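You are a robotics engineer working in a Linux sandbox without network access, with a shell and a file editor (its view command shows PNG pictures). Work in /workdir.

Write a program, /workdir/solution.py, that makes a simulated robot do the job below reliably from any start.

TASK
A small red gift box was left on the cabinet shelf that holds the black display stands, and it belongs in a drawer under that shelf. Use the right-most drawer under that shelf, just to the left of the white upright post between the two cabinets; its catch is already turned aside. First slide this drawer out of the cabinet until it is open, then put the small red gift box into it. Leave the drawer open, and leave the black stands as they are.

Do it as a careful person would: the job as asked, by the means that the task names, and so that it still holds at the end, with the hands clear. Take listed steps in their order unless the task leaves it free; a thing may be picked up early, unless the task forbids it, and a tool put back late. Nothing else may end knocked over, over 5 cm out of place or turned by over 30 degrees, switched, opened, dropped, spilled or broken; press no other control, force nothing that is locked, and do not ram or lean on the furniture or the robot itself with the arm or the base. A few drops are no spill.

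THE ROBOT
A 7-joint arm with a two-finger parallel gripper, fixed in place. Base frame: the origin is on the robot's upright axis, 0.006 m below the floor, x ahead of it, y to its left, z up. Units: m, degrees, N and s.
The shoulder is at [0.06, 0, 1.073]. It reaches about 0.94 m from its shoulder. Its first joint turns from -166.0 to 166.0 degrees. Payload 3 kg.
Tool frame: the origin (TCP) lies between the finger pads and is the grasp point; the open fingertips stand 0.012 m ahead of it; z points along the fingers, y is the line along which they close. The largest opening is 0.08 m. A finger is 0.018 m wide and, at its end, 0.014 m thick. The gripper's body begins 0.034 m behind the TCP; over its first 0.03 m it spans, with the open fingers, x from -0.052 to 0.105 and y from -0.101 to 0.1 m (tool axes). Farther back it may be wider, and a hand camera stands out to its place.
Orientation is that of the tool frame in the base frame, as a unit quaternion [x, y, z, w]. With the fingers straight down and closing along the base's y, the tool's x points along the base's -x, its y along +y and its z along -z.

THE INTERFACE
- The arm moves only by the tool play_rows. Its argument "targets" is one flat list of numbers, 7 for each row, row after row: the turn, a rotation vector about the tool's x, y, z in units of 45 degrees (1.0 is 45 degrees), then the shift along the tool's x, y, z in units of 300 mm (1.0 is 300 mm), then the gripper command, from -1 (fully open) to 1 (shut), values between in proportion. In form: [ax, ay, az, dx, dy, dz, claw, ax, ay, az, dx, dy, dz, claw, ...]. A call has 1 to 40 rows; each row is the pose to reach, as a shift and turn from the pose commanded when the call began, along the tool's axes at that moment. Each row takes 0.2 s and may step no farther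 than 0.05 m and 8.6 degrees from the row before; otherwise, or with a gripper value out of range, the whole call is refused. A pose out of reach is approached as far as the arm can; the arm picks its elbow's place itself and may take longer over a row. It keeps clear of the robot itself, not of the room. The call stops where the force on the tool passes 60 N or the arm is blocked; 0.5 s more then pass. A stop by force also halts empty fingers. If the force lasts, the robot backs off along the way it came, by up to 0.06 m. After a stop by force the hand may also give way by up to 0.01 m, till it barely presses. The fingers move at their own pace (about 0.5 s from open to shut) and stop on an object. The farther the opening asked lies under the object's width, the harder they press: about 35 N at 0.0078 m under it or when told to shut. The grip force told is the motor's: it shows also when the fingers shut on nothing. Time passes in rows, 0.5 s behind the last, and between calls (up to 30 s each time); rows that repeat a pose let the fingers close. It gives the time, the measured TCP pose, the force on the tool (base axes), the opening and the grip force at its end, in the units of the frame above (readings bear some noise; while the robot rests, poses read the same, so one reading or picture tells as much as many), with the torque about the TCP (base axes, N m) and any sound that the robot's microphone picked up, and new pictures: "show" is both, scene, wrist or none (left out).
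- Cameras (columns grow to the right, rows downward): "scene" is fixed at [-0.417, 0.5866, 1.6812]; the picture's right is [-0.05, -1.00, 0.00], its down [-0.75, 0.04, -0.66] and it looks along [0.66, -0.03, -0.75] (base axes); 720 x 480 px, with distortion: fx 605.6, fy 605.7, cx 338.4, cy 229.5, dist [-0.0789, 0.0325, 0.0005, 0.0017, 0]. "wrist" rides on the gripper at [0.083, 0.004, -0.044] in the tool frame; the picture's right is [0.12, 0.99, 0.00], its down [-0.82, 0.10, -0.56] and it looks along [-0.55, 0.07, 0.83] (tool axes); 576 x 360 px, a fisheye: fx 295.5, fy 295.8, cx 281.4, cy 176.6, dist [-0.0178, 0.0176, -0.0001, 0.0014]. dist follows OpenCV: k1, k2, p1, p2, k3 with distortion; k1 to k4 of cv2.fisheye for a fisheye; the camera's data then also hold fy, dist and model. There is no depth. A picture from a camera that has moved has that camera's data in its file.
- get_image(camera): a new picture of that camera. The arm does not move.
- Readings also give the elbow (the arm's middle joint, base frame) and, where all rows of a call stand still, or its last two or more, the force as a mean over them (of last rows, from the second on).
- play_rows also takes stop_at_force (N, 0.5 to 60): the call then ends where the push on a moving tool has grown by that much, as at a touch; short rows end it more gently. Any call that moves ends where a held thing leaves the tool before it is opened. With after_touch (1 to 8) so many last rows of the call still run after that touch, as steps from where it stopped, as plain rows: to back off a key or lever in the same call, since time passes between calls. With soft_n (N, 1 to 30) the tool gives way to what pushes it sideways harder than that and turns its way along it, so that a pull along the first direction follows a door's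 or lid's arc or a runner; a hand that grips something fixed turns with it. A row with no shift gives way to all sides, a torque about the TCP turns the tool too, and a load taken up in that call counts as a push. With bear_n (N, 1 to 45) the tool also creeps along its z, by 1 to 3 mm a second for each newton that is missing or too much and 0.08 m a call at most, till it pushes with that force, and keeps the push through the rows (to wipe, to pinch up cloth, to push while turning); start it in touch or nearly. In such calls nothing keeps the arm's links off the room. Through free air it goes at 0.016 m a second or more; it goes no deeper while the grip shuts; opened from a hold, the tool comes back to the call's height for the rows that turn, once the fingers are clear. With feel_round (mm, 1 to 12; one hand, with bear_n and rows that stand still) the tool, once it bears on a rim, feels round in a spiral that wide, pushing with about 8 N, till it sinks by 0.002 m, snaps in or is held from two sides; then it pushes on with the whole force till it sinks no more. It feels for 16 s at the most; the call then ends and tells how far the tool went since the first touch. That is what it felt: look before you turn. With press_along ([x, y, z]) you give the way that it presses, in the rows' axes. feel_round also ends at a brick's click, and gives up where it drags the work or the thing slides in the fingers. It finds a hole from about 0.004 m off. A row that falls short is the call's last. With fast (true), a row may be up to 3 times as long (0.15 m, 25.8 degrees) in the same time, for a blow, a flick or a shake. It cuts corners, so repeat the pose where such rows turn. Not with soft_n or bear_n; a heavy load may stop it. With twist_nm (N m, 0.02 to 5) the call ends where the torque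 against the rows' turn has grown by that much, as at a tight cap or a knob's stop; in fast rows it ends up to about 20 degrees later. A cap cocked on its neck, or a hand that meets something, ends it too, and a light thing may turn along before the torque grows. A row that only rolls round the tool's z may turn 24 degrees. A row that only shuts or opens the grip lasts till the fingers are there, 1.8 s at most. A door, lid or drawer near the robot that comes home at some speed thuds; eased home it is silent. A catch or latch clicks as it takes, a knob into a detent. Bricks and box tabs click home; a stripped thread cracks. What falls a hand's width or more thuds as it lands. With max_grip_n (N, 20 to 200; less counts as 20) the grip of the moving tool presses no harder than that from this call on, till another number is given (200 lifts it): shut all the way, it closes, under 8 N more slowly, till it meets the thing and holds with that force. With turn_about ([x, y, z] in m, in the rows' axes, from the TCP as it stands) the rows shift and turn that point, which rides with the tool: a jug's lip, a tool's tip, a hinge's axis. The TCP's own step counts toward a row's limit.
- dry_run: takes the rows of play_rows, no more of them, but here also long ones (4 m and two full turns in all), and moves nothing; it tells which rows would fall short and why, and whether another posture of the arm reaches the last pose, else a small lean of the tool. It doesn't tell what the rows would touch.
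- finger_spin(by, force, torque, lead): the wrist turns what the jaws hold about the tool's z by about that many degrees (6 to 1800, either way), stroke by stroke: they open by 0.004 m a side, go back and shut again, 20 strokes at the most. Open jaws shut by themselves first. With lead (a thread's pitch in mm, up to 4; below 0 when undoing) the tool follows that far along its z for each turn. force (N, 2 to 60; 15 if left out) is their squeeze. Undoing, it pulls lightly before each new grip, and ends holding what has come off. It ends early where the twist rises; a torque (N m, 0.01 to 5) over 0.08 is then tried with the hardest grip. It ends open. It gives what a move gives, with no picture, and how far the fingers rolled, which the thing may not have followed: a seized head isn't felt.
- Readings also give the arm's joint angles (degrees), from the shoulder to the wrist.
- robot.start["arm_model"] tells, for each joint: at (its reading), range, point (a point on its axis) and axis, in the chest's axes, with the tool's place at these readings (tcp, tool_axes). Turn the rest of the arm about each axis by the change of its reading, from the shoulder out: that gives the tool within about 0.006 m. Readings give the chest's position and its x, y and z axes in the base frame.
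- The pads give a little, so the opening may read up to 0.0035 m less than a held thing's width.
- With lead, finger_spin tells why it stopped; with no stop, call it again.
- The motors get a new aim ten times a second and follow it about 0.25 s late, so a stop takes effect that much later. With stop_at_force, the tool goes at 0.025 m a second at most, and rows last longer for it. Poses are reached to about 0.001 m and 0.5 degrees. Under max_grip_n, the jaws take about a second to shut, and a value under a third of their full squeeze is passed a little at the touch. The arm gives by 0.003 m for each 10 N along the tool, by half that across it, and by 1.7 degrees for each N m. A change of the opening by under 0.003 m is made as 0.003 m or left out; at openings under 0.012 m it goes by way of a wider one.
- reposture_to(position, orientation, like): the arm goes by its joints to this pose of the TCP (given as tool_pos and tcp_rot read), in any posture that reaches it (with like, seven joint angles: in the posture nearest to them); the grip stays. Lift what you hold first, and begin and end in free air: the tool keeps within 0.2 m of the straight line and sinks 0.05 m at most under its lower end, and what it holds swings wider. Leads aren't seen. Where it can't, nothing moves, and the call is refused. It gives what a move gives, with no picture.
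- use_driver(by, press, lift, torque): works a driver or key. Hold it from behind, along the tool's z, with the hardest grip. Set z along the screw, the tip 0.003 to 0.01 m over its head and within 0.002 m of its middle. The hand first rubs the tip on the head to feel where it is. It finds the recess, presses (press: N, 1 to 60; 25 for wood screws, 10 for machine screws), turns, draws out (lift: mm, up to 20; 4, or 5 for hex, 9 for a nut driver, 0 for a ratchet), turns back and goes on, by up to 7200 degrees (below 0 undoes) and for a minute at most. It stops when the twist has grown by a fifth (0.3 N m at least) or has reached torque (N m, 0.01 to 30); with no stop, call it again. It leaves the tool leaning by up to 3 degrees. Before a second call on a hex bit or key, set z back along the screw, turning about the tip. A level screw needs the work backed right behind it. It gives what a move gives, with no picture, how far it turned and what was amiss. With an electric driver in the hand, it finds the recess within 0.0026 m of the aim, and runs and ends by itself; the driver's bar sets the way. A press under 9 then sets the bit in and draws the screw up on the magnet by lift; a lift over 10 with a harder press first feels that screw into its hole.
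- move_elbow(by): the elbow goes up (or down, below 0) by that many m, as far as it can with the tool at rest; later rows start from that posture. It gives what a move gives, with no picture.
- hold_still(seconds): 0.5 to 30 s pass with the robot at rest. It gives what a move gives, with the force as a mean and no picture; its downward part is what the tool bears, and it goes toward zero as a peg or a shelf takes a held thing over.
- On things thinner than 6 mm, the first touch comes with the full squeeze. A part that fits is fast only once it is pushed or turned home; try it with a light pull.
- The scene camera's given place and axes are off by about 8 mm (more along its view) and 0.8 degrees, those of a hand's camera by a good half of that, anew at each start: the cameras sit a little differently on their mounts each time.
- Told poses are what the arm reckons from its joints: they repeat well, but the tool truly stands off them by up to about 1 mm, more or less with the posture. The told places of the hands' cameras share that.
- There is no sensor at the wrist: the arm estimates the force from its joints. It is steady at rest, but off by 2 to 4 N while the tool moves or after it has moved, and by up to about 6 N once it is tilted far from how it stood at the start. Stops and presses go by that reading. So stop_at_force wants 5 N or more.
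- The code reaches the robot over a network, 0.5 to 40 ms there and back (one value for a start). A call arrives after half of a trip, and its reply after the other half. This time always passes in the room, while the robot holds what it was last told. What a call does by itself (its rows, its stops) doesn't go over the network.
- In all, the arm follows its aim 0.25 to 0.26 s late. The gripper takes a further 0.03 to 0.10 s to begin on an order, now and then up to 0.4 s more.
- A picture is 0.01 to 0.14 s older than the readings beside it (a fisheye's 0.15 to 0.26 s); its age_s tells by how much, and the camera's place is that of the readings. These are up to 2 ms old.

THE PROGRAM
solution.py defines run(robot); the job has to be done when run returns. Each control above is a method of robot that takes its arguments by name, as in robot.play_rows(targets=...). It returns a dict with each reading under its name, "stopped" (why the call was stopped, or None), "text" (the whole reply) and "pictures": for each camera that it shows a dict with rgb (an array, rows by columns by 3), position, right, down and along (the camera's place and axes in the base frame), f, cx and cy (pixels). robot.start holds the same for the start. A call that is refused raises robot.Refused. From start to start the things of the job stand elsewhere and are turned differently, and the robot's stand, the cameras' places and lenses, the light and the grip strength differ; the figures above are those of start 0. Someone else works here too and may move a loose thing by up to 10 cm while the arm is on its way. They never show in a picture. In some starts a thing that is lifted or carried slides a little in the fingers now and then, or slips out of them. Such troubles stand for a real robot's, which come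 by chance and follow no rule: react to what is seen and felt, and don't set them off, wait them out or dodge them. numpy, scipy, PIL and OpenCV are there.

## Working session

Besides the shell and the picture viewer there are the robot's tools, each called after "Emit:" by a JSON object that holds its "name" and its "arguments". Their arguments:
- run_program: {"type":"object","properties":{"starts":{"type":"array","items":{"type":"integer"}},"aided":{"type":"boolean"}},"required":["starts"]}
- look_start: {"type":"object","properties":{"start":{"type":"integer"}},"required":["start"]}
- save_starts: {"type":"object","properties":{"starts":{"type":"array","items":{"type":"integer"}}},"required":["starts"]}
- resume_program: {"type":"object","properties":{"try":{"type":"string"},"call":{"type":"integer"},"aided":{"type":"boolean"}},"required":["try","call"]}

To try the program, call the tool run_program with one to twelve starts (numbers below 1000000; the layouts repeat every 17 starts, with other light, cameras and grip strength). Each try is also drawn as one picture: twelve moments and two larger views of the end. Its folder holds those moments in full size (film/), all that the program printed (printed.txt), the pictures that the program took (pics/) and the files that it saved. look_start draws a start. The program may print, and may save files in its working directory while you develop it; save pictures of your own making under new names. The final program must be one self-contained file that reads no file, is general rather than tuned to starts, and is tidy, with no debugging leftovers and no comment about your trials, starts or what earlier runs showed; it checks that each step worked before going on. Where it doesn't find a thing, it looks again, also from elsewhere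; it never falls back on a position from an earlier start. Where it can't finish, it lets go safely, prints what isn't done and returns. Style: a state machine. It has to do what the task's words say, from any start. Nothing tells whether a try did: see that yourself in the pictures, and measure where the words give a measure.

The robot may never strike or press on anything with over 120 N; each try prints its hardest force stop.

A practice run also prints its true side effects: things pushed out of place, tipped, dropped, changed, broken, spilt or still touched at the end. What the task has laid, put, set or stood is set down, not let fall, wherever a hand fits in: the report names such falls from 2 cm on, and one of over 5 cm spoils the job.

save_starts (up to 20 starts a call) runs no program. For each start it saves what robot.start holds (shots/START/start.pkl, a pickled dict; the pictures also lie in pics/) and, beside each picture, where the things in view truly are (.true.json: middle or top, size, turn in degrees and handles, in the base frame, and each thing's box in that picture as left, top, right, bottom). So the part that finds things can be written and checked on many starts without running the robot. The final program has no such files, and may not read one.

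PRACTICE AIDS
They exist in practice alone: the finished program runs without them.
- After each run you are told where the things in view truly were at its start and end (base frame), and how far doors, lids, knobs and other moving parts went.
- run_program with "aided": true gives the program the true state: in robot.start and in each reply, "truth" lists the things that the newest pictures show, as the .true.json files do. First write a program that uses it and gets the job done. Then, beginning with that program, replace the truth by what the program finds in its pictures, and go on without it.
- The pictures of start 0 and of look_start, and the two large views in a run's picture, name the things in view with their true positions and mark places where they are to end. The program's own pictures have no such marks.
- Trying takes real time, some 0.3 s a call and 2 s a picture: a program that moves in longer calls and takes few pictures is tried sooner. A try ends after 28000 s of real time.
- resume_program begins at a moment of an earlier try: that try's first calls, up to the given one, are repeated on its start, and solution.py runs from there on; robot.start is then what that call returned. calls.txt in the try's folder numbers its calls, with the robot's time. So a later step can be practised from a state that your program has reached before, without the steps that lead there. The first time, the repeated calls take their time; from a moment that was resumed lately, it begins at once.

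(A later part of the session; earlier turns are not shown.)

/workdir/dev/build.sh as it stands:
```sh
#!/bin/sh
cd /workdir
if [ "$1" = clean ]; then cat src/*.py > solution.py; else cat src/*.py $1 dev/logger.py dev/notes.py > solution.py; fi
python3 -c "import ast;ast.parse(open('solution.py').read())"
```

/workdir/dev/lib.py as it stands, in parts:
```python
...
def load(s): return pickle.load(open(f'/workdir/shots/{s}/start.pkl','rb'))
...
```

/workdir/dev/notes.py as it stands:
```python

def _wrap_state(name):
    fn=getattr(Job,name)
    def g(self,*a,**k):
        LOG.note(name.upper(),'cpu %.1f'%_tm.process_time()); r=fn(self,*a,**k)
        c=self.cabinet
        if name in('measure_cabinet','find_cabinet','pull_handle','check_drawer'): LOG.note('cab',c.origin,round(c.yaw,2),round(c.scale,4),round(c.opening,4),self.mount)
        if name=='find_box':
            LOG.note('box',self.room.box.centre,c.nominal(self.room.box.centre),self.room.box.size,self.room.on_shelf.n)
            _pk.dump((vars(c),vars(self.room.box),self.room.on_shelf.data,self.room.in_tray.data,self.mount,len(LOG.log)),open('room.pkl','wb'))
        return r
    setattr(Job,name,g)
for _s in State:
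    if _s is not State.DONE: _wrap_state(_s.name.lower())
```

View /workdir/runs/021_start143/film.png

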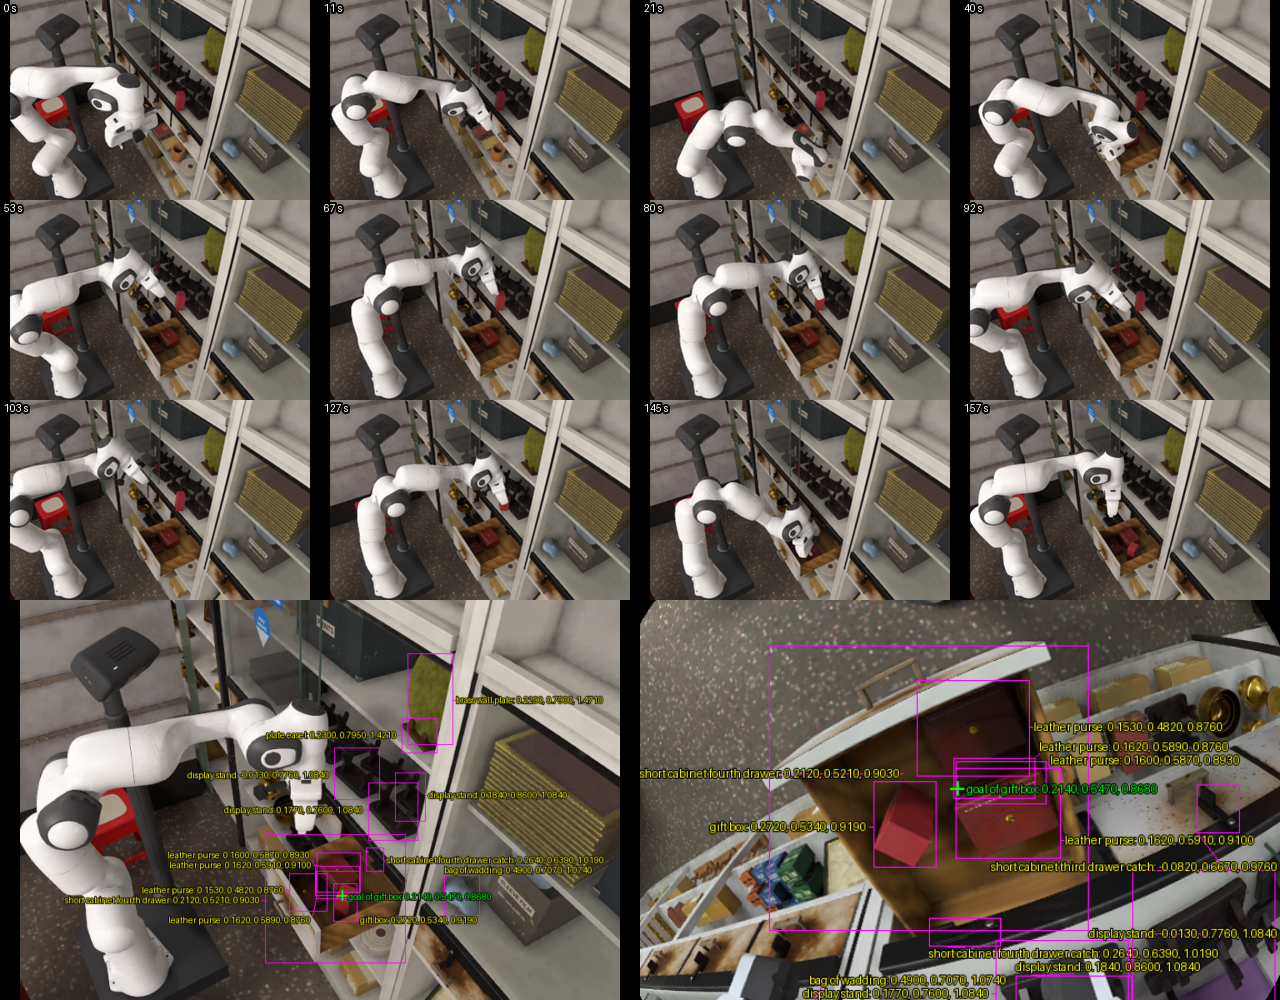

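View /workdir/runs/021_start140/film.png

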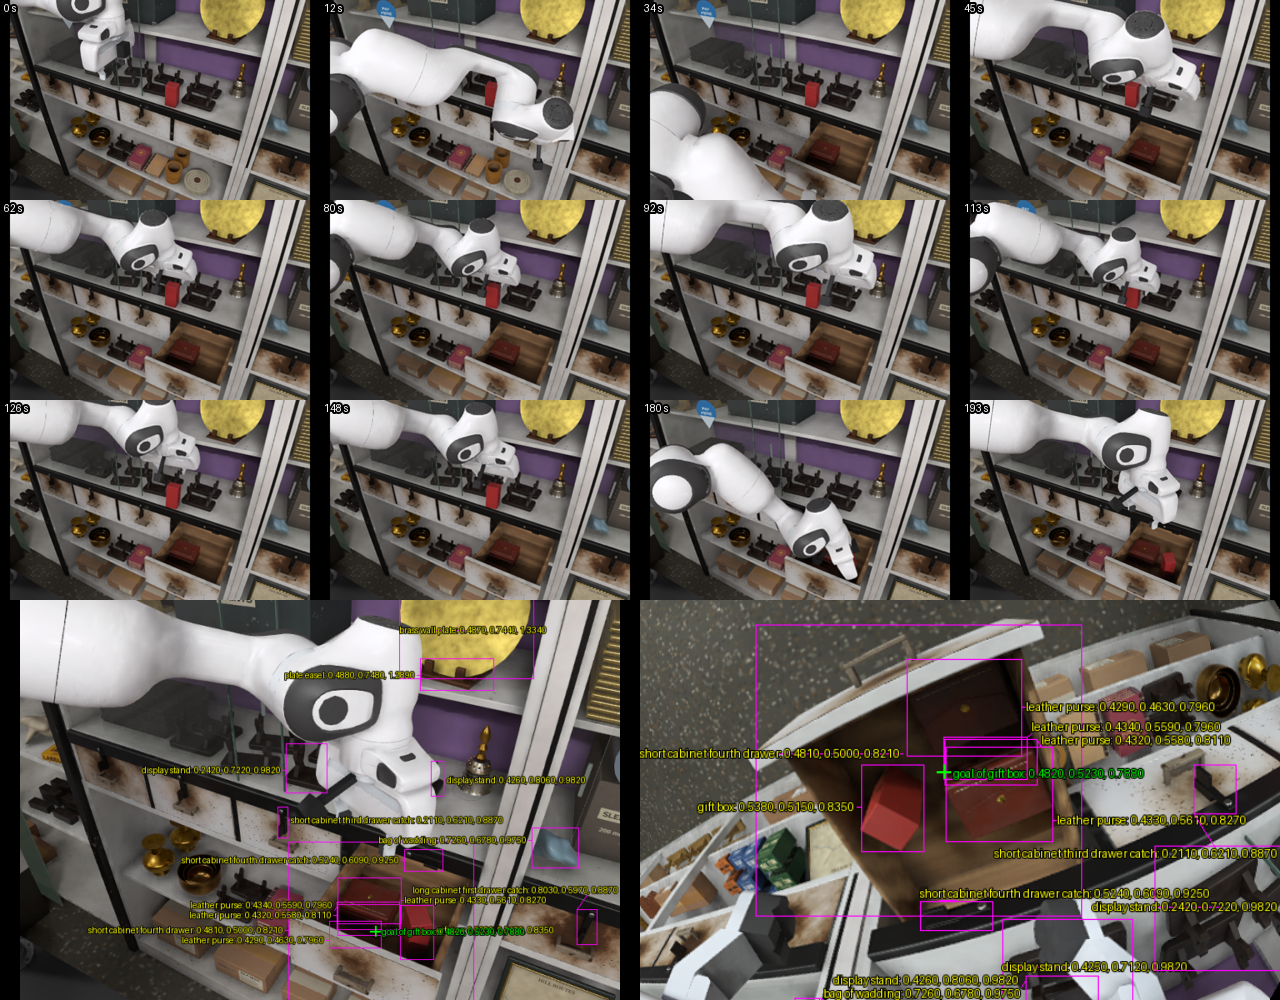

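Emit:
{"name": "run_program", "arguments": {"starts": [144,145,146,147,148,5003,20011,77777,123456,314159,654321,999983]}}

```text
start 144: the program ran to its end; ended at 123 s after 75 calls; force stops 0; side effects: none; picture: runs/022_start144/film.png
truly, at the start (base frame, m): short cabinet fourth drawer middle [0.478, 0.716, 0.827], slid to 0.0 (shut 0.0, open 0.236); gift box middle [0.294, 0.782, 1.001], turned -79.0 degrees; long cabinet first glass door middle [0.828, 0.239, 1.226], slid to -0.0 (shut 0.0, open 0.737); long cabinet second glass door middle [0.834, 0.215, 1.226], slid to 0.7465 (shut 0.0, open 0.746); long cabinet first drawer catch middle [0.617, 0.399, 0.894], turned to -0.0 degrees (shut 0.0, open 90.0); bag of wadding middle [0.615, 0.513, 0.983]; long cabinet second drawer catch middle [0.806, 0.209, 0.894], turned to -0.0 degrees (shut 0.0, open 90.0); picture frame middle [0.758, 0.53, 1.24], turned -45.0 degrees; picture frame middle [0.759, 0.533, 1.251], turned -45.0 degrees; picture frame middle [0.757, 0.531, 1.271], turned -45.0 degrees; picture frame middle [0.76, 0.531, 1.261], turned -45.0 degrees; picture frame middle [0.76, 0.53, 1.292], turned -45.0 degrees; picture frame middle [0.761, 0.532, 1.282], turned -46.0 degrees; picture frame middle [0.761, 0.532, 1.302], turned -45.0 degrees; picture frame middle [0.761, 0.532, 1.313], turned -45.0 degrees; picture frame middle [0.761, 0.532, 1.323], turned -45.0 degrees
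truly, at the end (base frame, m): short cabinet fourth drawer middle [0.311, 0.55, 0.827], slid to 0.2353 (shut 0.0, open 0.236); gift box middle [0.377, 0.549, 0.841], turned -179.0 degrees; short cabinet fourth drawer top [0.327, 0.567, 0.794], turned -45.0 degrees; short cabinet fourth drawer catch middle [0.418, 0.601, 0.933], turned to 90.0 degrees (shut 0.0, open 90.0); polish bottle middle [0.437, 0.666, 1.006], turned -97.0 degrees; leather purse middle [0.318, 0.628, 0.833], turned -43.0 degrees; leather purse middle [0.247, 0.558, 0.802], turned -45.0 degrees; leather purse middle [0.315, 0.627, 0.817], turned -44.0 degrees; leather purse middle [0.317, 0.626, 0.802], turned -44.0 degrees; display stand middle [0.492, 0.737, 0.988], turned -62.0 degrees; plate easel middle [0.488, 0.729, 1.301], turned -55.0 degrees; short cabinet third drawer catch middle [0.194, 0.827, 0.894], turned to -0.0 degrees (shut 0.0, open 90.0); display stand middle [0.364, 0.866, 0.988], turned -69.0 degrees; bag of wadding middle [0.615, 0.513, 0.983]; brass wall plate middle [0.484, 0.727, 1.347], turned -55.0 degrees; display stand middle [0.557, 0.808, 0.988], turned -51.0 degrees
truly, parts that move: short cabinet fourth drawer slides from 0 (shut) to 236 (open) mm: 0 at the start, 0 to 236.1 on the way, 235.3 at the end; long cabinet first glass door slides from 0 (shut) to 737 (open) mm: -0 at the start, -0 to -0 on the way, -0 at the end; long cabinet second glass door slides from 0 (shut) to 746 (open) mm: 746.5 at the start, 746.5 to 746.5 on the way, 746.5 at the end; long cabinet first drawer catch turns from 0 (shut) to 90 (open) degrees: -0 at the start, -0 to -0 on the way, -0 at the end; long cabinet second drawer catch turns from 0 (shut) to 90 (open) degrees: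 -0 at the start, -0 to -0 on the way, -0 at the end; short cabinet fourth drawer catch turns from 0 (shut) to 90 (open) degrees: 90 at the start, 90 to 90 on the way, 90 at the end; short cabinet third drawer catch turns from 0 (shut) to 90 (open) degrees: -0 at the start, -0 to -0 on the way, -0 at the end; short cabinet third drawer slides from 0 (shut) to 236 (open) mm: 0 at the start, 0 to 0 on the way, 0 at the end
Done: the drawer is 100% open and the box is in it.

start 145: the program ran to its end; ended at 113 s after 69 calls; force stops 0; side effects: none; picture: runs/022_start145/film.png
truly, at the start (base frame, m): short cabinet fourth drawer middle [0.245, 0.716, 0.839], slid to 0.0 (shut 0.0, open 0.24); gift box middle [0.1, 0.611, 1.016], turned 150.0 degrees; short cabinet fourth drawer catch middle [0.293, 0.594, 0.947], turned to 90.0 degrees (shut 0.0, open 90.0); plate easel middle [0.24, 0.733, 1.322], turned -6.0 degrees; brass wall plate middle [0.24, 0.728, 1.368], turned -6.0 degrees; display stand middle [0.196, 0.694, 1.009], turned 3.0 degrees; display stand middle [0.019, 0.685, 1.009], turned 3.0 degrees; short cabinet third drawer catch middle [-0.03, 0.572, 0.907], turned to -0.0 degrees (shut 0.0, open 90.0)
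truly, at the end (base frame, m): short cabinet fourth drawer middle [0.26, 0.478, 0.839], slid to 0.2387 (shut 0.0, open 0.24); gift box middle [0.316, 0.501, 0.854], turned 160.0 degrees; short cabinet fourth drawer top [0.259, 0.502, 0.806], turned 4.0 degrees; short cabinet fourth drawer catch middle [0.293, 0.594, 0.947], turned to 90.0 degrees (shut 0.0, open 90.0); leather purse middle [0.205, 0.536, 0.845], turned 6.0 degrees; leather purse middle [0.212, 0.434, 0.814], turned 4.0 degrees; display stand middle [0.196, 0.694, 1.009], turned 3.0 degrees; leather purse middle [0.204, 0.532, 0.829], turned 5.0 degrees; leather purse middle [0.206, 0.534, 0.814], turned 5.0 degrees; plate easel middle [0.24, 0.733, 1.322], turned -6.0 degrees; display stand middle [0.019, 0.685, 1.009], turned 3.0 degrees; short cabinet third drawer catch middle [-0.03, 0.572, 0.907], turned to -0.0 degrees (shut 0.0, open 90.0); bag of wadding middle [0.492, 0.687, 0.998]; display stand middle [0.194, 0.78, 1.009], turned 4.0 degrees; brass wall plate middle [0.24, 0.728, 1.368], turned -6.0 degrees
truly, parts that move: short cabinet fourth drawer slides from 0 (shut) to 240 (open) mm: 0 at the start, 0 to 240.4 on the way, 238.7 at the end; short cabinet fourth drawer catch turns from 0 (shut) to 90 (open) degrees: 90 at the start, 90 to 90 on the way, 90 at the end; short cabinet third drawer catch turns from 0 (shut) to 90 (open) degrees: -0 at the start, -0 to -0 on the way, -0 at the end; short cabinet third drawer slides from 0 (shut) to 240 (open) mm: 0 at the start, 0 to 0 on the way, 0 at the end; long cabinet first drawer catch turns from 0 (shut) to 90 (open) degrees: -0 at the start, -0 to -0 on the way, -0 at the end; long cabinet first drawer slides from 0 (shut) to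 240 (open) mm: 0 at the start, 0 to 0 on the way, 0 at the end
Done: the drawer is 99% open and the box is in it.

start 146: the program ran to its end; ended at 131 s after 76 calls; force stops 0; side effects: none; picture: runs/022_start146/film.png
truly, at the start (base frame, m): short cabinet fourth drawer middle [0.418, 0.783, 0.846], slid to 0.0 (shut 0.0, open 0.237); gift box middle [0.303, 0.768, 1.02], turned 171.0 degrees
truly, at the end (base frame, m): short cabinet fourth drawer middle [0.254, 0.612, 0.846], slid to 0.2365 (shut 0.0, open 0.237); gift box middle [0.31, 0.599, 0.86], turned 91.0 degrees; short cabinet fourth drawer top [0.271, 0.629, 0.813], turned -44.0 degrees; short cabinet fourth drawer catch middle [0.361, 0.666, 0.952], turned to 90.0 degrees (shut 0.0, open 90.0); leather purse middle [0.259, 0.69, 0.852], turned -42.0 degrees; display stand middle [0.421, 0.75, 1.008], turned -40.0 degrees; leather purse middle [0.19, 0.618, 0.821], turned -44.0 degrees; leather purse middle [0.256, 0.689, 0.836], turned -42.0 degrees; display stand middle [0.298, 0.875, 1.008], turned -45.0 degrees; leather purse middle [0.258, 0.688, 0.821], turned -43.0 degrees; plate easel middle [0.427, 0.797, 1.322], turned -54.0 degrees; short cabinet third drawer catch middle [0.131, 0.887, 0.913], turned to -0.0 degrees (shut 0.0, open 90.0); brass wall plate middle [0.423, 0.794, 1.367], turned -54.0 degrees; bag of wadding middle [0.561, 0.583, 1.003]; display stand middle [0.487, 0.814, 1.008], turned -45.0 degrees; display stand middle [0.356, 0.942, 1.008], turned -47.0 degrees
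truly, parts that move: short cabinet fourth drawer slides from 0 (shut) to 237 (open) mm: 0 at the start, 0 to 236.8 on the way, 236.5 at the end; short cabinet fourth drawer catch turns from 0 (shut) to 90 (open) degrees: 90 at the start, 90 to 90 on the way, 90 at the end; short cabinet third drawer catch turns from 0 (shut) to 90 (open) degrees: -0 at the start, -0 to -0 on the way, -0 at the end; short cabinet third drawer slides from 0 (shut) to 237 (open) mm: 0 at the start, 0 to 0 on the way, 0 at the end; long cabinet first drawer catch turns from 0 (shut) to 90 (open) degrees: -0 at the start, -0 to -0 on the way, -0 at the end; long cabinet first drawer slides from 0 (shut) to 237 (open) mm: 0 at the start, 0 to 0 on the way, 0 at the end
Done: the drawer is 100% open and the box is in it.

start 147: the program ran to its end; ended at 117 s after 70 calls; force stops 0; side effects: none; picture: runs/022_start147/film.png
truly, at the start (base frame, m): short cabinet fourth drawer middle [0.34, 0.733, 0.923], slid to 0.0 (shut 0.0, open 0.261); gift box middle [0.24, 0.687, 1.115], turned -160.0 degrees; short cabinet fourth drawer catch middle [0.29, 0.599, 1.04], turned to 90.0 degrees (shut 0.0, open 90.0); bag of wadding middle [0.519, 0.53, 1.096]; plate easel middle [0.349, 0.75, 1.448], turned -48.0 degrees; display stand middle [0.342, 0.705, 1.106], turned -39.0 degrees; long cabinet first drawer catch middle [0.537, 0.406, 0.997], turned to -0.0 degrees (shut 0.0, open 90.0); brass wall plate middle [0.345, 0.746, 1.498], turned -48.0 degrees
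truly, at the end (base frame, m): short cabinet fourth drawer middle [0.18, 0.529, 0.923], slid to 0.26 (shut 0.0, open 0.261); gift box middle [0.231, 0.511, 0.939], turned -171.0 degrees; short cabinet fourth drawer top [0.196, 0.549, 0.887], turned -38.0 degrees; short cabinet fourth drawer catch middle [0.29, 0.599, 1.04], turned to 90.0 degrees (shut 0.0, open 90.0); leather purse middle [0.177, 0.615, 0.93], turned -36.0 degrees; leather purse middle [0.109, 0.529, 0.895], turned -38.0 degrees; leather purse middle [0.173, 0.613, 0.913], turned -36.0 degrees; display stand middle [0.342, 0.705, 1.106], turned -39.0 degrees; leather purse middle [0.176, 0.613, 0.895], turned -37.0 degrees; display stand middle [0.191, 0.819, 1.106], turned -32.0 degrees; plate easel middle [0.349, 0.75, 1.448], turned -48.0 degrees; short cabinet third drawer catch middle [0.014, 0.816, 0.997], turned to -0.0 degrees (shut 0.0, open 90.0); brass wall plate middle [0.345, 0.746, 1.498], turned -48.0 degrees; bag of wadding middle [0.519, 0.53, 1.096]; display stand middle [0.402, 0.777, 1.106], turned -38.0 degrees
truly, parts that move: short cabinet fourth drawer slides from 0 (shut) to 261 (open) mm: 0 at the start, 0 to 261.1 on the way, 260 at the end; short cabinet fourth drawer catch turns from 0 (shut) to 90 (open) degrees: 90 at the start, 90 to 90 on the way, 90 at the end; long cabinet first drawer catch turns from 0 (shut) to 90 (open) degrees: -0 at the start, -0 to -0 on the way, -0 at the end; short cabinet third drawer catch turns from 0 (shut) to 90 (open) degrees: -0 at the start, -0 to -0 on the way, -0 at the end; short cabinet third drawer slides from 0 (shut) to 261 (open) mm: 0 at the start, 0 to 0 on the way, 0 at the end; long cabinet first drawer slides from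 0 (shut) to 261 (open) mm: 0 at the start, 0 to 0 on the way, 0 at the end
Done: the drawer is 100% open and the box is in it.

start 148: the program ran to its end; ended at 114 s after 72 calls; force stops 0; side effects: none; picture: runs/022_start148/film.png
truly, at the start (base frame, m): short cabinet fourth drawer middle [0.586, 0.545, 0.841], slid to 0.0 (shut 0.0, open 0.237); gift box middle [0.429, 0.604, 1.014], turned -46.0 degrees; short cabinet fourth drawer catch middle [0.522, 0.432, 0.948], turned to 90.0 degrees (shut 0.0, open 90.0); long cabinet first drawer catch middle [0.717, 0.223, 0.909], turned to -0.0 degrees (shut 0.0, open 90.0)
truly, at the end (base frame, m): short cabinet fourth drawer middle [0.413, 0.384, 0.841], slid to 0.2365 (shut 0.0, open 0.237); gift box middle [0.457, 0.361, 0.856], turned -98.0 degrees; short cabinet fourth drawer top [0.43, 0.4, 0.808], turned -47.0 degrees; short cabinet fourth drawer catch middle [0.522, 0.432, 0.948], turned to 90.0 degrees (shut 0.0, open 90.0); leather purse middle [0.422, 0.462, 0.848], turned -45.0 degrees; leather purse middle [0.349, 0.394, 0.816], turned -47.0 degrees; leather purse middle [0.419, 0.461, 0.832], turned -45.0 degrees; display stand middle [0.582, 0.555, 1.005], turned -48.0 degrees; leather purse middle [0.422, 0.46, 0.816], turned -46.0 degrees; plate easel middle [0.596, 0.558, 1.318], turned -57.0 degrees; display stand middle [0.464, 0.686, 1.005], turned -48.0 degrees; short cabinet third drawer catch middle [0.305, 0.665, 0.909], turned to -0.0 degrees (shut 0.0, open 90.0); brass wall plate middle [0.592, 0.556, 1.364], turned -57.0 degrees; bag of wadding middle [0.718, 0.337, 0.999]; display stand middle [0.646, 0.615, 1.005], turned -50.0 degrees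; display stand middle [0.529, 0.744, 1.005], turned -51.0 degrees
truly, parts that move: short cabinet fourth drawer slides from 0 (shut) to 237 (open) mm: 0 at the start, 0 to 237.3 on the way, 236.5 at the end; short cabinet fourth drawer catch turns from 0 (shut) to 90 (open) degrees: 90 at the start, 90 to 90 on the way, 90 at the end; long cabinet first drawer catch turns from 0 (shut) to 90 (open) degrees: -0 at the start, -0 to -0 on the way, -0 at the end; short cabinet third drawer catch turns from 0 (shut) to 90 (open) degrees: -0 at the start, -0 to -0 on the way, -0 at the end; short cabinet third drawer slides from 0 (shut) to 237 (open) mm: 0 at the start, 0 to 0 on the way, 0 at the end; long cabinet first drawer slides from 0 (shut) to 237 (open) mm: 0 at the start, 0 to 0 on the way, 0 at the end
Done: the drawer is 100% open and the box is in it.

start 5003: the program ran to its end; ended at 140 s after 84 calls; force stops 0; side effects: none; picture: runs/022_start5003/film.png
truly, at the start (base frame, m): short cabinet fourth drawer middle [0.336, 0.699, 0.925], slid to 0.0 (shut 0.0, open 0.259); gift box middle [0.196, 0.676, 1.117], turned -83.0 degrees; plate easel middle [0.345, 0.715, 1.446], turned -50.0 degrees; short cabinet fourth drawer catch middle [0.281, 0.568, 1.042], turned to 90.0 degrees (shut 0.0, open 90.0); brass wall plate middle [0.341, 0.712, 1.496], turned -50.0 degrees; display stand middle [0.262, 0.734, 1.106], turned -41.0 degrees
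truly, at the end (base frame, m): short cabinet fourth drawer middle [0.169, 0.501, 0.925], slid to 0.2594 (shut 0.0, open 0.259); gift box middle [0.234, 0.485, 0.941], turned -94.0 degrees; short cabinet fourth drawer top [0.185, 0.521, 0.889], turned -40.0 degrees; short cabinet fourth drawer catch middle [0.281, 0.568, 1.042], turned to 90.0 degrees (shut 0.0, open 90.0); leather purse middle [0.168, 0.587, 0.932], turned -38.0 degrees; leather purse middle [0.098, 0.504, 0.898], turned -40.0 degrees; leather purse middle [0.165, 0.586, 0.915], turned -39.0 degrees; display stand middle [0.262, 0.734, 1.106], turned -41.0 degrees; leather purse middle [0.168, 0.585, 0.898], turned -39.0 degrees; hand bell middle [0.388, 0.636, 1.123], turned -173.0 degrees; plate easel middle [0.345, 0.715, 1.446], turned -50.0 degrees; short cabinet third drawer catch middle [0.015, 0.793, 0.999], turned to -0.0 degrees (shut 0.0, open 90.0); display stand middle [0.122, 0.856, 1.106], turned -38.0 degrees; bag of wadding middle [0.506, 0.49, 1.097]; brass wall plate middle [0.341, 0.712, 1.496], turned -50.0 degrees; display stand middle [0.325, 0.804, 1.106], turned -40.0 degrees
truly, parts that move: short cabinet fourth drawer slides from 0 (shut) to 259 (open) mm: 0 at the start, 0 to 259.5 on the way, 259.4 at the end; short cabinet fourth drawer catch turns from 0 (shut) to 90 (open) degrees: 90 at the start, 90 to 90 on the way, 90 at the end; short cabinet third drawer catch turns from 0 (shut) to 90 (open) degrees: -0 at the start, -0 to -0 on the way, -0 at the end; short cabinet third drawer slides from 0 (shut) to 259 (open) mm: 0 at the start, 0 to 0 on the way, 0 at the end; long cabinet first drawer catch turns from 0 (shut) to 90 (open) degrees: -0 at the start,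 -0 to -0 on the way, -0 at the end; long cabinet first drawer slides from 0 (shut) to 259 (open) mm: 0 at the start, 0 to 0 on the way, 0 at the end
Done: the drawer is 100% open and the box is in it.

start 20011: the program ran to its end; ended at 113 s after 70 calls; force stops 0; side effects: none; picture: runs/022_start20011/film.png
truly, at the start (base frame, m): short cabinet fourth drawer middle [0.491, -0.631, 0.841], slid to 0.0 (shut 0.0, open 0.24); gift box middle [0.52, -0.441, 1.019], turned 54.0 degrees; short cabinet fourth drawer catch middle [0.375, -0.568, 0.949], turned to 90.0 degrees (shut 0.0, open 90.0); plate easel middle [0.505, -0.641, 1.323], turned -146.0 degrees; display stand middle [0.513, -0.569, 1.009], turned -139.0 degrees; brass wall plate middle [0.502, -0.637, 1.369], turned -146.0 degrees
truly, at the end (base frame, m): short cabinet fourth drawer middle [0.325, -0.459, 0.841], slid to 0.2386 (shut 0.0, open 0.24); gift box middle [0.305, -0.504, 0.855], turned -6.0 degrees; short cabinet fourth drawer top [0.342, -0.476, 0.807], turned -136.0 degrees; short cabinet fourth drawer catch middle [0.375, -0.568, 0.949], turned to 90.0 degrees (shut 0.0, open 90.0); leather purse middle [0.405, -0.467, 0.847], turned -134.0 degrees; display stand middle [0.513, -0.569, 1.009], turned -139.0 degrees; leather purse middle [0.334, -0.394, 0.815], turned -136.0 degrees; leather purse middle [0.403, -0.464, 0.831], turned -134.0 degrees; leather purse middle [0.403, -0.466, 0.815], turned -135.0 degrees; plate easel middle [0.505, -0.641, 1.323], turned -146.0 degrees; short cabinet third drawer catch middle [0.608, -0.344, 0.909], turned to -0.0 degrees (shut 0.0, open 90.0); display stand middle [0.652, -0.453, 1.009], turned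 -137.0 degrees; bag of wadding middle [0.283, -0.767, 1.0]; display stand middle [0.573, -0.645, 1.009], turned -137.0 degrees; brass wall plate middle [0.502, -0.637, 1.369], turned -146.0 degrees; long cabinet first drawer catch middle [0.168, -0.768, 0.909], turned to -0.0 degrees (shut 0.0, open 90.0)
truly, parts that move: short cabinet fourth drawer slides from 0 (shut) to 240 (open) mm: 0 at the start, 0 to 239.8 on the way, 238.6 at the end; short cabinet fourth drawer catch turns from 0 (shut) to 90 (open) degrees: 90 at the start, 90 to 90 on the way, 90 at the end; short cabinet third drawer catch turns from 0 (shut) to 90 (open) degrees: -0 at the start, -0 to -0 on the way, -0 at the end; long cabinet first drawer catch turns from 0 (shut) to 90 (open) degrees: -0 at the start, -0 to -0 on the way, -0 at the end; short cabinet third drawer slides from 0 (shut) to 240 (open) mm: 0 at the start, 0 to 0 on the way, 0 at the end; long cabinet first drawer slides from 0 (shut) to 240 (open) mm: 0 at the start, 0 to 0 on the way, 0 at the end
Done: the drawer is 99% open and the box is in it.

start 77777: the program ran to its end; ended at 108 s after 67 calls; force stops 0; side effects: none; picture: runs/022_start77777/film.png
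truly, at the start (base frame, m): short cabinet fourth drawer middle [0.491, -0.631, 0.841], slid to 0.0 (shut 0.0, open 0.24); gift box middle [0.52, -0.441, 1.019], turned 54.0 degrees; short cabinet second glass door middle [0.874, -0.139, 1.246], slid to 0.4683 (shut 0.0, open 0.48); short cabinet third drawer catch middle [0.608, -0.344, 0.909], turned to -0.0 degrees (shut 0.0, open 90.0); display stand middle [0.772, -0.328, 1.009], turned -141.0 degrees; display stand middle [0.652, -0.453, 1.009], turned -137.0 degrees; short cabinet first glass door middle [0.923, -0.075, 1.246], slid to 0.0 (shut 0.0, open 0.528)
truly, at the end (base frame, m): short cabinet fourth drawer middle [0.326, -0.459, 0.841], slid to 0.238 (shut 0.0, open 0.24); gift box middle [0.304, -0.504, 0.855], turned -6.0 degrees; short cabinet fourth drawer top [0.342, -0.476, 0.807], turned -136.0 degrees; short cabinet fourth drawer catch middle [0.375, -0.568, 0.949], turned to 90.0 degrees (shut 0.0, open 90.0); leather purse middle [0.405, -0.467, 0.847], turned -134.0 degrees; leather purse middle [0.335, -0.395, 0.815], turned -136.0 degrees; display stand middle [0.513, -0.569, 1.009], turned -139.0 degrees; leather purse middle [0.404, -0.464, 0.831], turned -134.0 degrees; leather purse middle [0.403, -0.467, 0.815], turned -135.0 degrees; plate easel middle [0.505, -0.641, 1.323], turned -146.0 degrees; short cabinet third drawer catch middle [0.608, -0.344, 0.909], turned to -0.0 degrees (shut 0.0, open 90.0); display stand middle [0.652, -0.453, 1.009], turned -137.0 degrees; display stand middle [0.573, -0.645, 1.009], turned -137.0 degrees; bag of wadding middle [0.283, -0.767, 1.0]; brass wall plate middle [0.502, -0.637, 1.369], turned -146.0 degrees; display stand middle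 [0.71, -0.517, 1.009], turned -136.0 degrees
truly, parts that move: short cabinet fourth drawer slides from 0 (shut) to 240 (open) mm: 0 at the start, 0 to 239.8 on the way, 238 at the end; short cabinet second glass door slides from 0 (shut) to 480 (open) mm: 468.3 at the start, 468.3 to 468.3 on the way, 468.3 at the end; short cabinet third drawer catch turns from 0 (shut) to 90 (open) degrees: -0 at the start, -0 to -0 on the way, -0 at the end; short cabinet first glass door slides from 0 (shut) to 528 (open) mm: 0 at the start, 0 to 0 on the way, 0 at the end; short cabinet fourth drawer catch turns from 0 (shut) to 90 (open) degrees: 90 at the start, 90 to 90 on the way, 90 at the end; short cabinet third drawer slides from 0 (shut) to 240 (open) mm: 0 at the start, 0 to 0 on the way, 0 at the end; long cabinet first drawer catch turns from 0 (shut) to 90 (open) degrees: -0 at the start, -0 to -0 on the way, -0 at the end; long cabinet first drawer slides from 0 (shut) to 240 (open) mm: 0 at the start, 0 to 0 on the way, 0 at the end
Done: the drawer is 99% open and the box is in it.

start 123456: the program ran to its end; ended at 112 s after 70 calls; force stops 0; side effects: none; picture: runs/022_start123456/film.png
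truly, at the start (base frame, m): short cabinet fourth drawer middle [0.491, -0.631, 0.841], slid to 0.0 (shut 0.0, open 0.24); gift box middle [0.52, -0.441, 1.019], turned 54.0 degrees; bag of wadding middle [0.283, -0.767, 1.0]; short cabinet fourth drawer catch middle [0.375, -0.568, 0.949], turned to 90.0 degrees (shut 0.0, open 90.0); plate easel middle [0.505, -0.641, 1.323], turned -146.0 degrees; long cabinet first drawer catch middle [0.168, -0.768, 0.909], turned to -0.0 degrees (shut 0.0, open 90.0); brass wall plate middle [0.502, -0.637, 1.369], turned -146.0 degrees
truly, at the end (base frame, m): short cabinet fourth drawer middle [0.325, -0.458, 0.841], slid to 0.2391 (shut 0.0, open 0.24); gift box middle [0.303, -0.505, 0.855], turned -6.0 degrees; short cabinet fourth drawer top [0.341, -0.476, 0.807], turned -136.0 degrees; short cabinet fourth drawer catch middle [0.375, -0.568, 0.949], turned to 90.0 degrees (shut 0.0, open 90.0); display stand middle [0.513, -0.569, 1.009], turned -139.0 degrees; leather purse middle [0.404, -0.466, 0.847], turned -134.0 degrees; leather purse middle [0.334, -0.394, 0.815], turned -136.0 degrees; leather purse middle [0.403, -0.463, 0.831], turned -134.0 degrees; leather purse middle [0.402, -0.466, 0.815], turned -135.0 degrees; plate easel middle [0.505, -0.641, 1.323], turned -146.0 degrees; short cabinet third drawer catch middle [0.608, -0.344, 0.909], turned to -0.0 degrees (shut 0.0, open 90.0); display stand middle [0.652, -0.453, 1.009], turned -137.0 degrees; brass wall plate middle [0.502, -0.637, 1.369], turned -146.0 degrees; display stand middle [0.573, -0.645, 1.009], turned -137.0 degrees; bag of wadding middle [0.283, -0.767, 1.0]
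truly, parts that move: short cabinet fourth drawer slides from 0 (shut) to 240 (open) mm: 0 at the start, 0 to 239.8 on the way, 239.1 at the end; short cabinet fourth drawer catch turns from 0 (shut) to 90 (open) degrees: 90 at the start, 90 to 90 on the way, 90 at the end; long cabinet first drawer catch turns from 0 (shut) to 90 (open) degrees: -0 at the start, -0 to -0 on the way, -0 at the end; short cabinet third drawer catch turns from 0 (shut) to 90 (open) degrees: -0 at the start, -0 to -0 on the way, -0 at the end; short cabinet third drawer slides from 0 (shut) to 240 (open) mm: 0 at the start, 0 to 0 on the way, 0 at the end; long cabinet first drawer slides from 0 (shut) to 240 (open) mm: 0 at the start, 0 to 0 on the way, 0 at the end
Done: the drawer is 100% open and the box is in it.

start 314159: the program ran to its end; ended at 107 s after 66 calls; force stops 0; side effects: none; picture: runs/022_start314159/film.png
truly, at the start (base frame, m): short cabinet fourth drawer middle [0.892, -0.374, 0.821], slid to 0.0 (shut 0.0, open 0.233); gift box middle [0.783, -0.214, 0.992], turned 18.0 degrees; short cabinet second glass door middle [0.747, 0.186, 1.214], slid to 0.4283 (shut 0.0, open 0.465); short cabinet first glass door middle [0.724, 0.288, 1.214], slid to 0.0 (shut 0.0, open 0.512)
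truly, at the end (base frame, m): short cabinet fourth drawer middle [0.662, -0.398, 0.821], slid to 0.2314 (shut 0.0, open 0.233); gift box middle [0.718, -0.43, 0.835], turned 18.0 degrees; short cabinet fourth drawer top [0.685, -0.396, 0.789], turned -84.0 degrees; short cabinet fourth drawer catch middle [0.776, -0.425, 0.925], turned to 90.0 degrees (shut 0.0, open 90.0); leather purse middle [0.716, -0.342, 0.827], turned -82.0 degrees; leather purse middle [0.618, -0.353, 0.796], turned -84.0 degrees; leather purse middle [0.712, -0.341, 0.812], turned -82.0 degrees; display stand middle [0.888, -0.368, 0.982], turned -95.0 degrees; leather purse middle [0.714, -0.343, 0.796], turned -83.0 degrees; plate easel middle [0.908, -0.369, 1.288], turned -94.0 degrees; display stand middle [0.878, -0.189, 0.982], turned -79.0 degrees; short cabinet third drawer catch middle [0.743, -0.114, 0.887], turned to -0.0 degrees (shut 0.0, open 90.0); bag of wadding middle [0.873, -0.614, 0.975]; brass wall plate middle [0.904, -0.369, 1.333], turned -94.0 degrees; display stand middle [0.985, -0.358, 0.982], turned -87.0 degrees; display stand middle [0.968, -0.183, 0.982], turned -78.0 degrees
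truly, parts that move: short cabinet fourth drawer slides from 0 (shut) to 233 (open) mm: 0 at the start, 0 to 232.6 on the way, 231.4 at the end; short cabinet second glass door slides from 0 (shut) to 465 (open) mm: 428.3 at the start, 428.3 to 428.3 on the way, 428.3 at the end; short cabinet first glass door slides from 0 (shut) to 512 (open) mm: 0 at the start, 0 to 0 on the way, 0 at the end; short cabinet fourth drawer catch turns from 0 (shut) to 90 (open) degrees: 90 at the start, 90 to 90 on the way, 90 at the end; short cabinet third drawer catch turns from 0 (shut) to 90 (open) degrees: -0 at the start, -0 to -0 on the way, -0 at the end; short cabinet third drawer slides from 0 (shut) to 233 (open) mm: 0 at the start, 0 to 0 on the way, 0 at the end; long cabinet first drawer catch turns from 0 (shut) to 90 (open) degrees: -0 at the start, -0 to -0 on the way, -0 at the end; long cabinet first drawer slides from 0 (shut) to 233 (open) mm: 0 at the start, 0 to 0 on the way, 0 at the end
Done: the drawer is 99% open and the box is in it.

start 654321: the program ran to its end; ended at 292 s after 218 calls; force stops 0; side effects: red box on the floor; picture: runs/022_start654321/film.png
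truly, at the start (base frame, m): short cabinet fourth drawer middle [0.478, 0.716, 0.827], slid to 0.0 (shut 0.0, open 0.236); gift box middle [0.295, 0.783, 1.001], turned -79.0 degrees
truly, at the end (base frame, m): short cabinet fourth drawer middle [0.312, 0.551, 0.827], slid to 0.2337 (shut 0.0, open 0.236); gift box middle [0.177, 0.518, 0.016], turned 67.0 degrees; short cabinet fourth drawer top [0.329, 0.568, 0.794], turned -45.0 degrees; polish bottle middle [0.437, 0.666, 1.006], turned -97.0 degrees; short cabinet fourth drawer catch middle [0.418, 0.601, 0.933], turned to 90.0 degrees (shut 0.0, open 90.0); leather purse middle [0.319, 0.629, 0.833], turned -43.0 degrees; leather purse middle [0.248, 0.559, 0.802], turned -45.0 degrees; leather purse middle [0.316, 0.628, 0.817], turned -44.0 degrees; leather purse middle [0.318, 0.627, 0.802], turned -44.0 degrees; plate easel middle [0.488, 0.729, 1.301], turned -55.0 degrees; display stand middle [0.492, 0.737, 0.988], turned -62.0 degrees; short cabinet third drawer catch middle [0.194, 0.827, 0.894], turned to -0.0 degrees (shut 0.0, open 90.0); display stand middle [0.364, 0.866, 0.988], turned -69.0 degrees; brass wall plate middle [0.484, 0.727, 1.347], turned -55.0 degrees; display stand middle [0.557, 0.808, 0.988], turned -51.0 degrees
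truly, parts that move: short cabinet fourth drawer slides from 0 (shut) to 236 (open) mm: 0 at the start, 0 to 236.2 on the way, 233.7 at the end; short cabinet fourth drawer catch turns from 0 (shut) to 90 (open) degrees: 90 at the start, 90 to 90 on the way, 90 at the end; short cabinet third drawer catch turns from 0 (shut) to 90 (open) degrees: -0 at the start, -0 to -0 on the way, -0 at the end; short cabinet third drawer slides from 0 (shut) to 236 (open) mm: 0 at the start, 0 to 0 on the way, 0 at the end; long cabinet first drawer catch turns from 0 (shut) to 90 (open) degrees: -0 at the start, -0 to -0 on the way, -0 at the end; long cabinet first drawer slides from 0 (shut) to 236 (open) mm: 0 at the start, 0 to 0 on the way, 0 at the end; short cabinet second glass door slides from 0 (shut) to 472 (open) mm: 459.3 at the start, 459.3 to 459.3 on the way, 459.3 at the end
CARRY: a move was stopped: stopped in row 5: the held thing left the tool; the commanded pose is now the measured one
CARRY: a move was stopped: stopped in row 8: the held thing left the tool; the commanded pose is now the measured one
FIND_BOX: no red box is on the shelf
CHECK_RESULT: the box is not in the drawer
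FIND_BOX: no red box is on the shelf
CHECK_RESULT: the box is not in the drawer
FIND_BOX: no red box is on the shelf
CHECK_RESULT: the box is not in the drawer
FIND_BOX: no red box is on the shelf
CHECK_RESULT: the box is not in the drawer
FIND_BOX: no red box is on the shelf
CHECK_RESULT: the box is not in the drawer
FIND_BOX: no red box is on the shelf
CHECK_RESULT: the box is not in the drawer
Not done: the gift box has not been seen in the drawer.

start 999983: the program ran to its end; ended at 117 s after 71 calls; force stops 0; side effects: none; picture: runs/022_start999983/film.png
truly, at the start (base frame, m): short cabinet fourth drawer middle [0.245, 0.716, 0.839], slid to 0.0 (shut 0.0, open 0.24); gift box middle [0.1, 0.611, 1.016], turned 150.0 degrees; plate easel middle [0.24, 0.733, 1.322], turned -6.0 degrees; brass wall plate middle [0.24, 0.728, 1.368], turned -6.0 degrees; short cabinet fourth drawer catch middle [0.293, 0.594, 0.947], turned to 90.0 degrees (shut 0.0, open 90.0); bag of wadding middle [0.492, 0.687, 0.998]; display stand middle [0.196, 0.694, 1.009], turned 3.0 degrees
truly, at the end (base frame, m): short cabinet fourth drawer middle [0.261, 0.477, 0.839], slid to 0.2401 (shut 0.0, open 0.24); gift box middle [0.303, 0.525, 0.854], turned 80.0 degrees; short cabinet fourth drawer top [0.259, 0.501, 0.806], turned 4.0 degrees; short cabinet fourth drawer catch middle [0.293, 0.594, 0.947], turned to 90.0 degrees (shut 0.0, open 90.0); leather purse middle [0.205, 0.534, 0.845], turned 6.0 degrees; display stand middle [0.196, 0.694, 1.009], turned 3.0 degrees; leather purse middle [0.212, 0.433, 0.814], turned 4.0 degrees; leather purse middle [0.204, 0.531, 0.829], turned 5.0 degrees; leather purse middle [0.206,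 0.532, 0.814], turned 5.0 degrees; plate easel middle [0.24, 0.733, 1.322], turned -6.0 degrees; display stand middle [0.019, 0.685, 1.009], turned 3.0 degrees; short cabinet third drawer catch middle [-0.03, 0.572, 0.907], turned to -0.0 degrees (shut 0.0, open 90.0); display stand middle [0.194, 0.78, 1.009], turned 4.0 degrees; brass wall plate middle [0.24, 0.728, 1.368], turned -6.0 degrees; bag of wadding middle [0.492, 0.687, 0.998]; display stand middle [0.016, 0.771, 1.009], turned 4.0 degrees
truly, parts that move: short cabinet fourth drawer slides from 0 (shut) to 240 (open) mm: 0 at the start, 0 to 240.3 on the way, 240.1 at the end; short cabinet fourth drawer catch turns from 0 (shut) to 90 (open) degrees: 90 at the start, 90 to 90 on the way, 90 at the end; short cabinet third drawer catch turns from 0 (shut) to 90 (open) degrees: -0 at the start, -0 to -0 on the way, -0 at the end; short cabinet third drawer slides from 0 (shut) to 240 (open) mm: 0 at the start, 0 to 0 on the way, 0 at the end; long cabinet first drawer catch turns from 0 (shut) to 90 (open) degrees: -0 at the start, -0 to -0 on the way, -0 at the end; long cabinet first drawer slides from 0 (shut) to 240 (open) mm: 0 at the start, 0 to 0 on the way, 0 at the end
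Done: the drawer is 100% open and the box is in it.
```

View /workdir/runs/022_start654321/film.png

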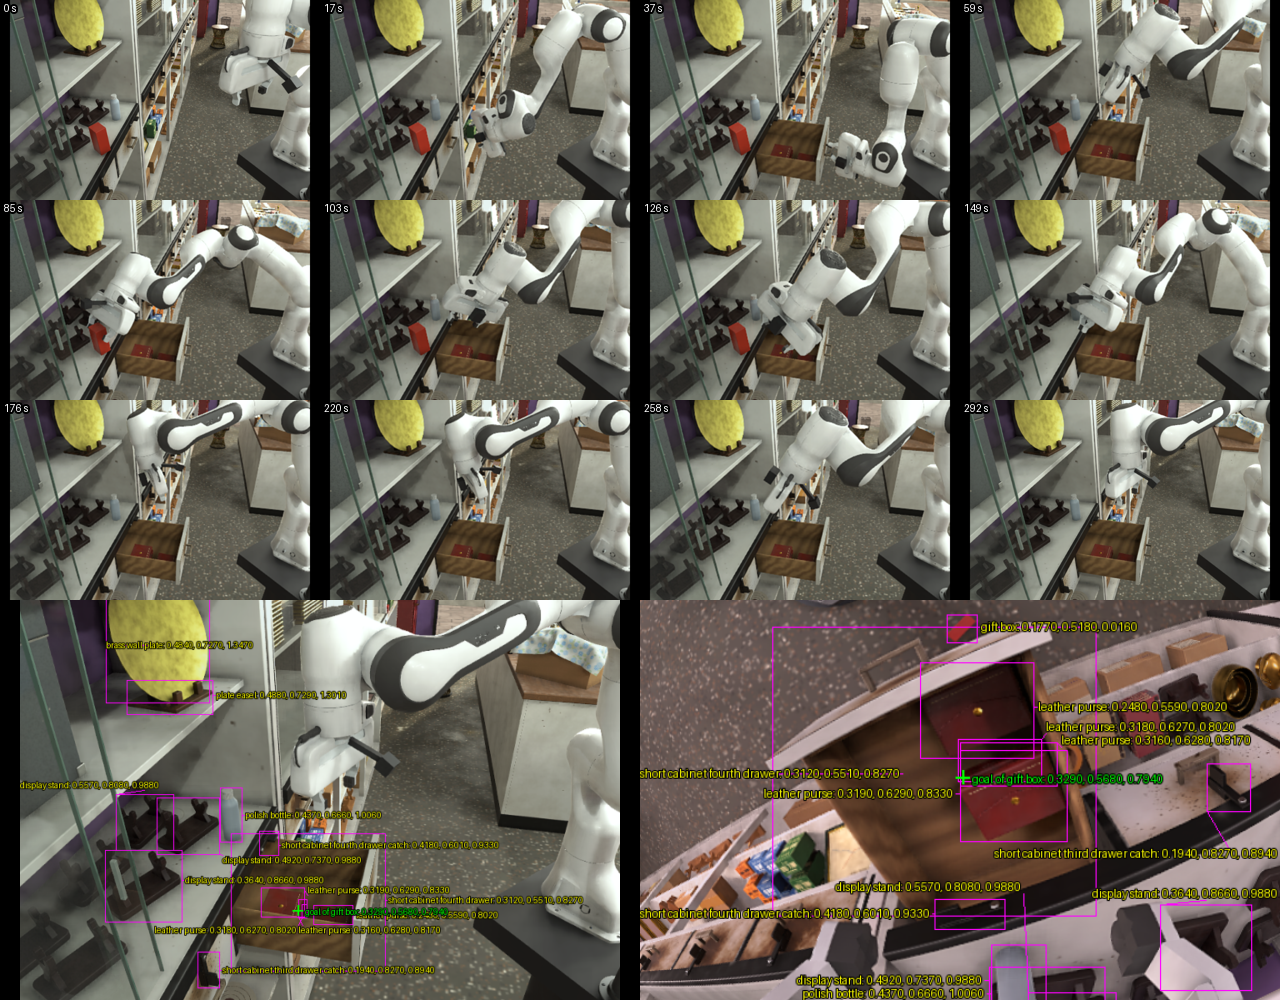

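```bash
cd /workdir && cp solution.py dev/solution_v21.py && ls runs/022_start654321/pics | grep png | head -70 | tr '\n' ' '; sed -n 45,115p runs/022_start654321/calls.txt | cut -c1-220
```

```text
000_scene.png 000_wrist.png 005_wrist.png 008_wrist.png 010_wrist.png 014_wrist.png 034_wrist.png 038_wrist.png 042_wrist.png 044_wrist.png 046_wrist.png 049_wrist.png 051_wrist.png 053_wrist.png 061_wrist.png 063_wrist.png 066_wrist.png 068_wrist.png 083_wrist.png 086_wrist.png 088_wrist.png 090_wrist.png 093_wrist.png 095_wrist.png 103_wrist.png 105_wrist.png 108_wrist.png 110_wrist.png 112_wrist.png 114_wrist.png 127_wrist.png 129_wrist.png 132_wrist.png 134_wrist.png 136_wrist.png 138_wrist.png 142_wrist.png 144_wrist.png 148_wrist.png 151_wrist.png 153_wrist.png 155_wrist.png 157_wrist.png 159_wrist.png 163_wrist.png 165_wrist.png 169_wrist.png 172_wrist.png 174_wrist.png 176_wrist.png 178_wrist.png 180_wrist.png 183_wrist.png 186_wrist.png 190_wrist.png 192_wrist.png 195_wrist.png 197_wrist.png 199_wrist.png 201_wrist.png 205_wrist.png 208_wrist.png 212_wrist.png 214_wrist.png 216_wrist.png 218_wrist.png 220_wrist.png 223_wrist.png 227_wrist.png 229_wrist.png 45 74.0 s reposture_to
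46 76.2 s reposture_to
47 78.4 s reposture_to
48 79.5 s play_rows
49 80.2 s play_rows
50 82.4 s play_rows
51 83.1 s play_rows
52 85.4 s play_rows
53 86.2 s play_rows
54 87.5 s play_rows
55 88.2 s play_rows
56 90.0 s play_rows
57 91.3 s play_rows
58 93.4 s play_rows
59 94.7 s play_rows
60 97.7 s play_rows
61 99.3 s reposture_to
62 101.3 s reposture_to
63 103.4 s reposture_to
64 105.4 s reposture_to
65 107.4 s reposture_to
66 108.1 s play_rows
67 108.8 s play_rows
68 109.8 s play_rows
69 110.5 s play_rows
70 111.4 s play_rows
71 112.2 s play_rows
72 113.1 s play_rows
73 113.8 s play_rows
74 114.7 s play_rows
75 115.5 s play_rows
76 116.4 s play_rows
77 117.1 s play_rows
78 126.0 s reposture_to
79 128.2 s reposture_to
80 130.4 s reposture_to
81 132.7 s reposture_to
82 133.8 s play_rows
83 134.5 s play_rows
84 136.7 s play_rows
85 137.4 s play_rows
86 139.8 s play_rows
87 140.5 s play_rows
88 141.8 s play_rows
89 142.6 s play_rows
90 144.0 s play_rows
91 144.7 s play_rows
92 145.8 s play_rows
93 146.6 s play_rows
94 149.0 s play_rows
95 150.3 s play_rows
96 152.2 s play_rows
97 153.7 s play_rows
98 155.6 s reposture_to
99 157.3 s reposture_to
100 159.2 s reposture_to
101 161.0 s reposture_to
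102 162.8 s reposture_to
103 163.5 s play_rows
104 164.2 s play_rows
105 165.2 s play_rows
106 165.9 s play_rows
107 166.8 s play_rows
108 167.6 s play_rows
109 168.5 s play_rows
110 169.2 s play_rows
111 170.2 s play_rows
112 170.9 s play_rows
113 171.8 s play_rows
114 172.5 s play_rows
115 173.7 s play_rows
```

```bash
cd /workdir && python3 - <<'EOF'
import cv2,numpy as np,json
d='runs/022_start654321/pics/'
ims=[]
for n in (66,68,108,110,112,114):
    im=cv2.imread(d+'%03d_wrist.png'%n); cv2.putText(im,str(n),(8,24),0,.8,(0,255,255),2); ims.append(im)
    print(n,json.load(open(d+'%03d_wrist.json'%n)).get('position'))
cv2.imwrite('dev/m0.png',np.vstack([np.hstack(ims[i:i+2]) for i in (0,2,4)]))
EOF
sh dev/build.sh
```

```text
66 [0.2892, 0.8146, 1.1246]
68 [0.2883, 0.8155, 1.1243]
108 [0.2883, 0.817, 1.1229]
110 [0.2882, 0.8169, 1.1231]
112 [0.2894, 0.8165, 1.1562]
114 [0.2826, 0.8104, 1.1565]
```

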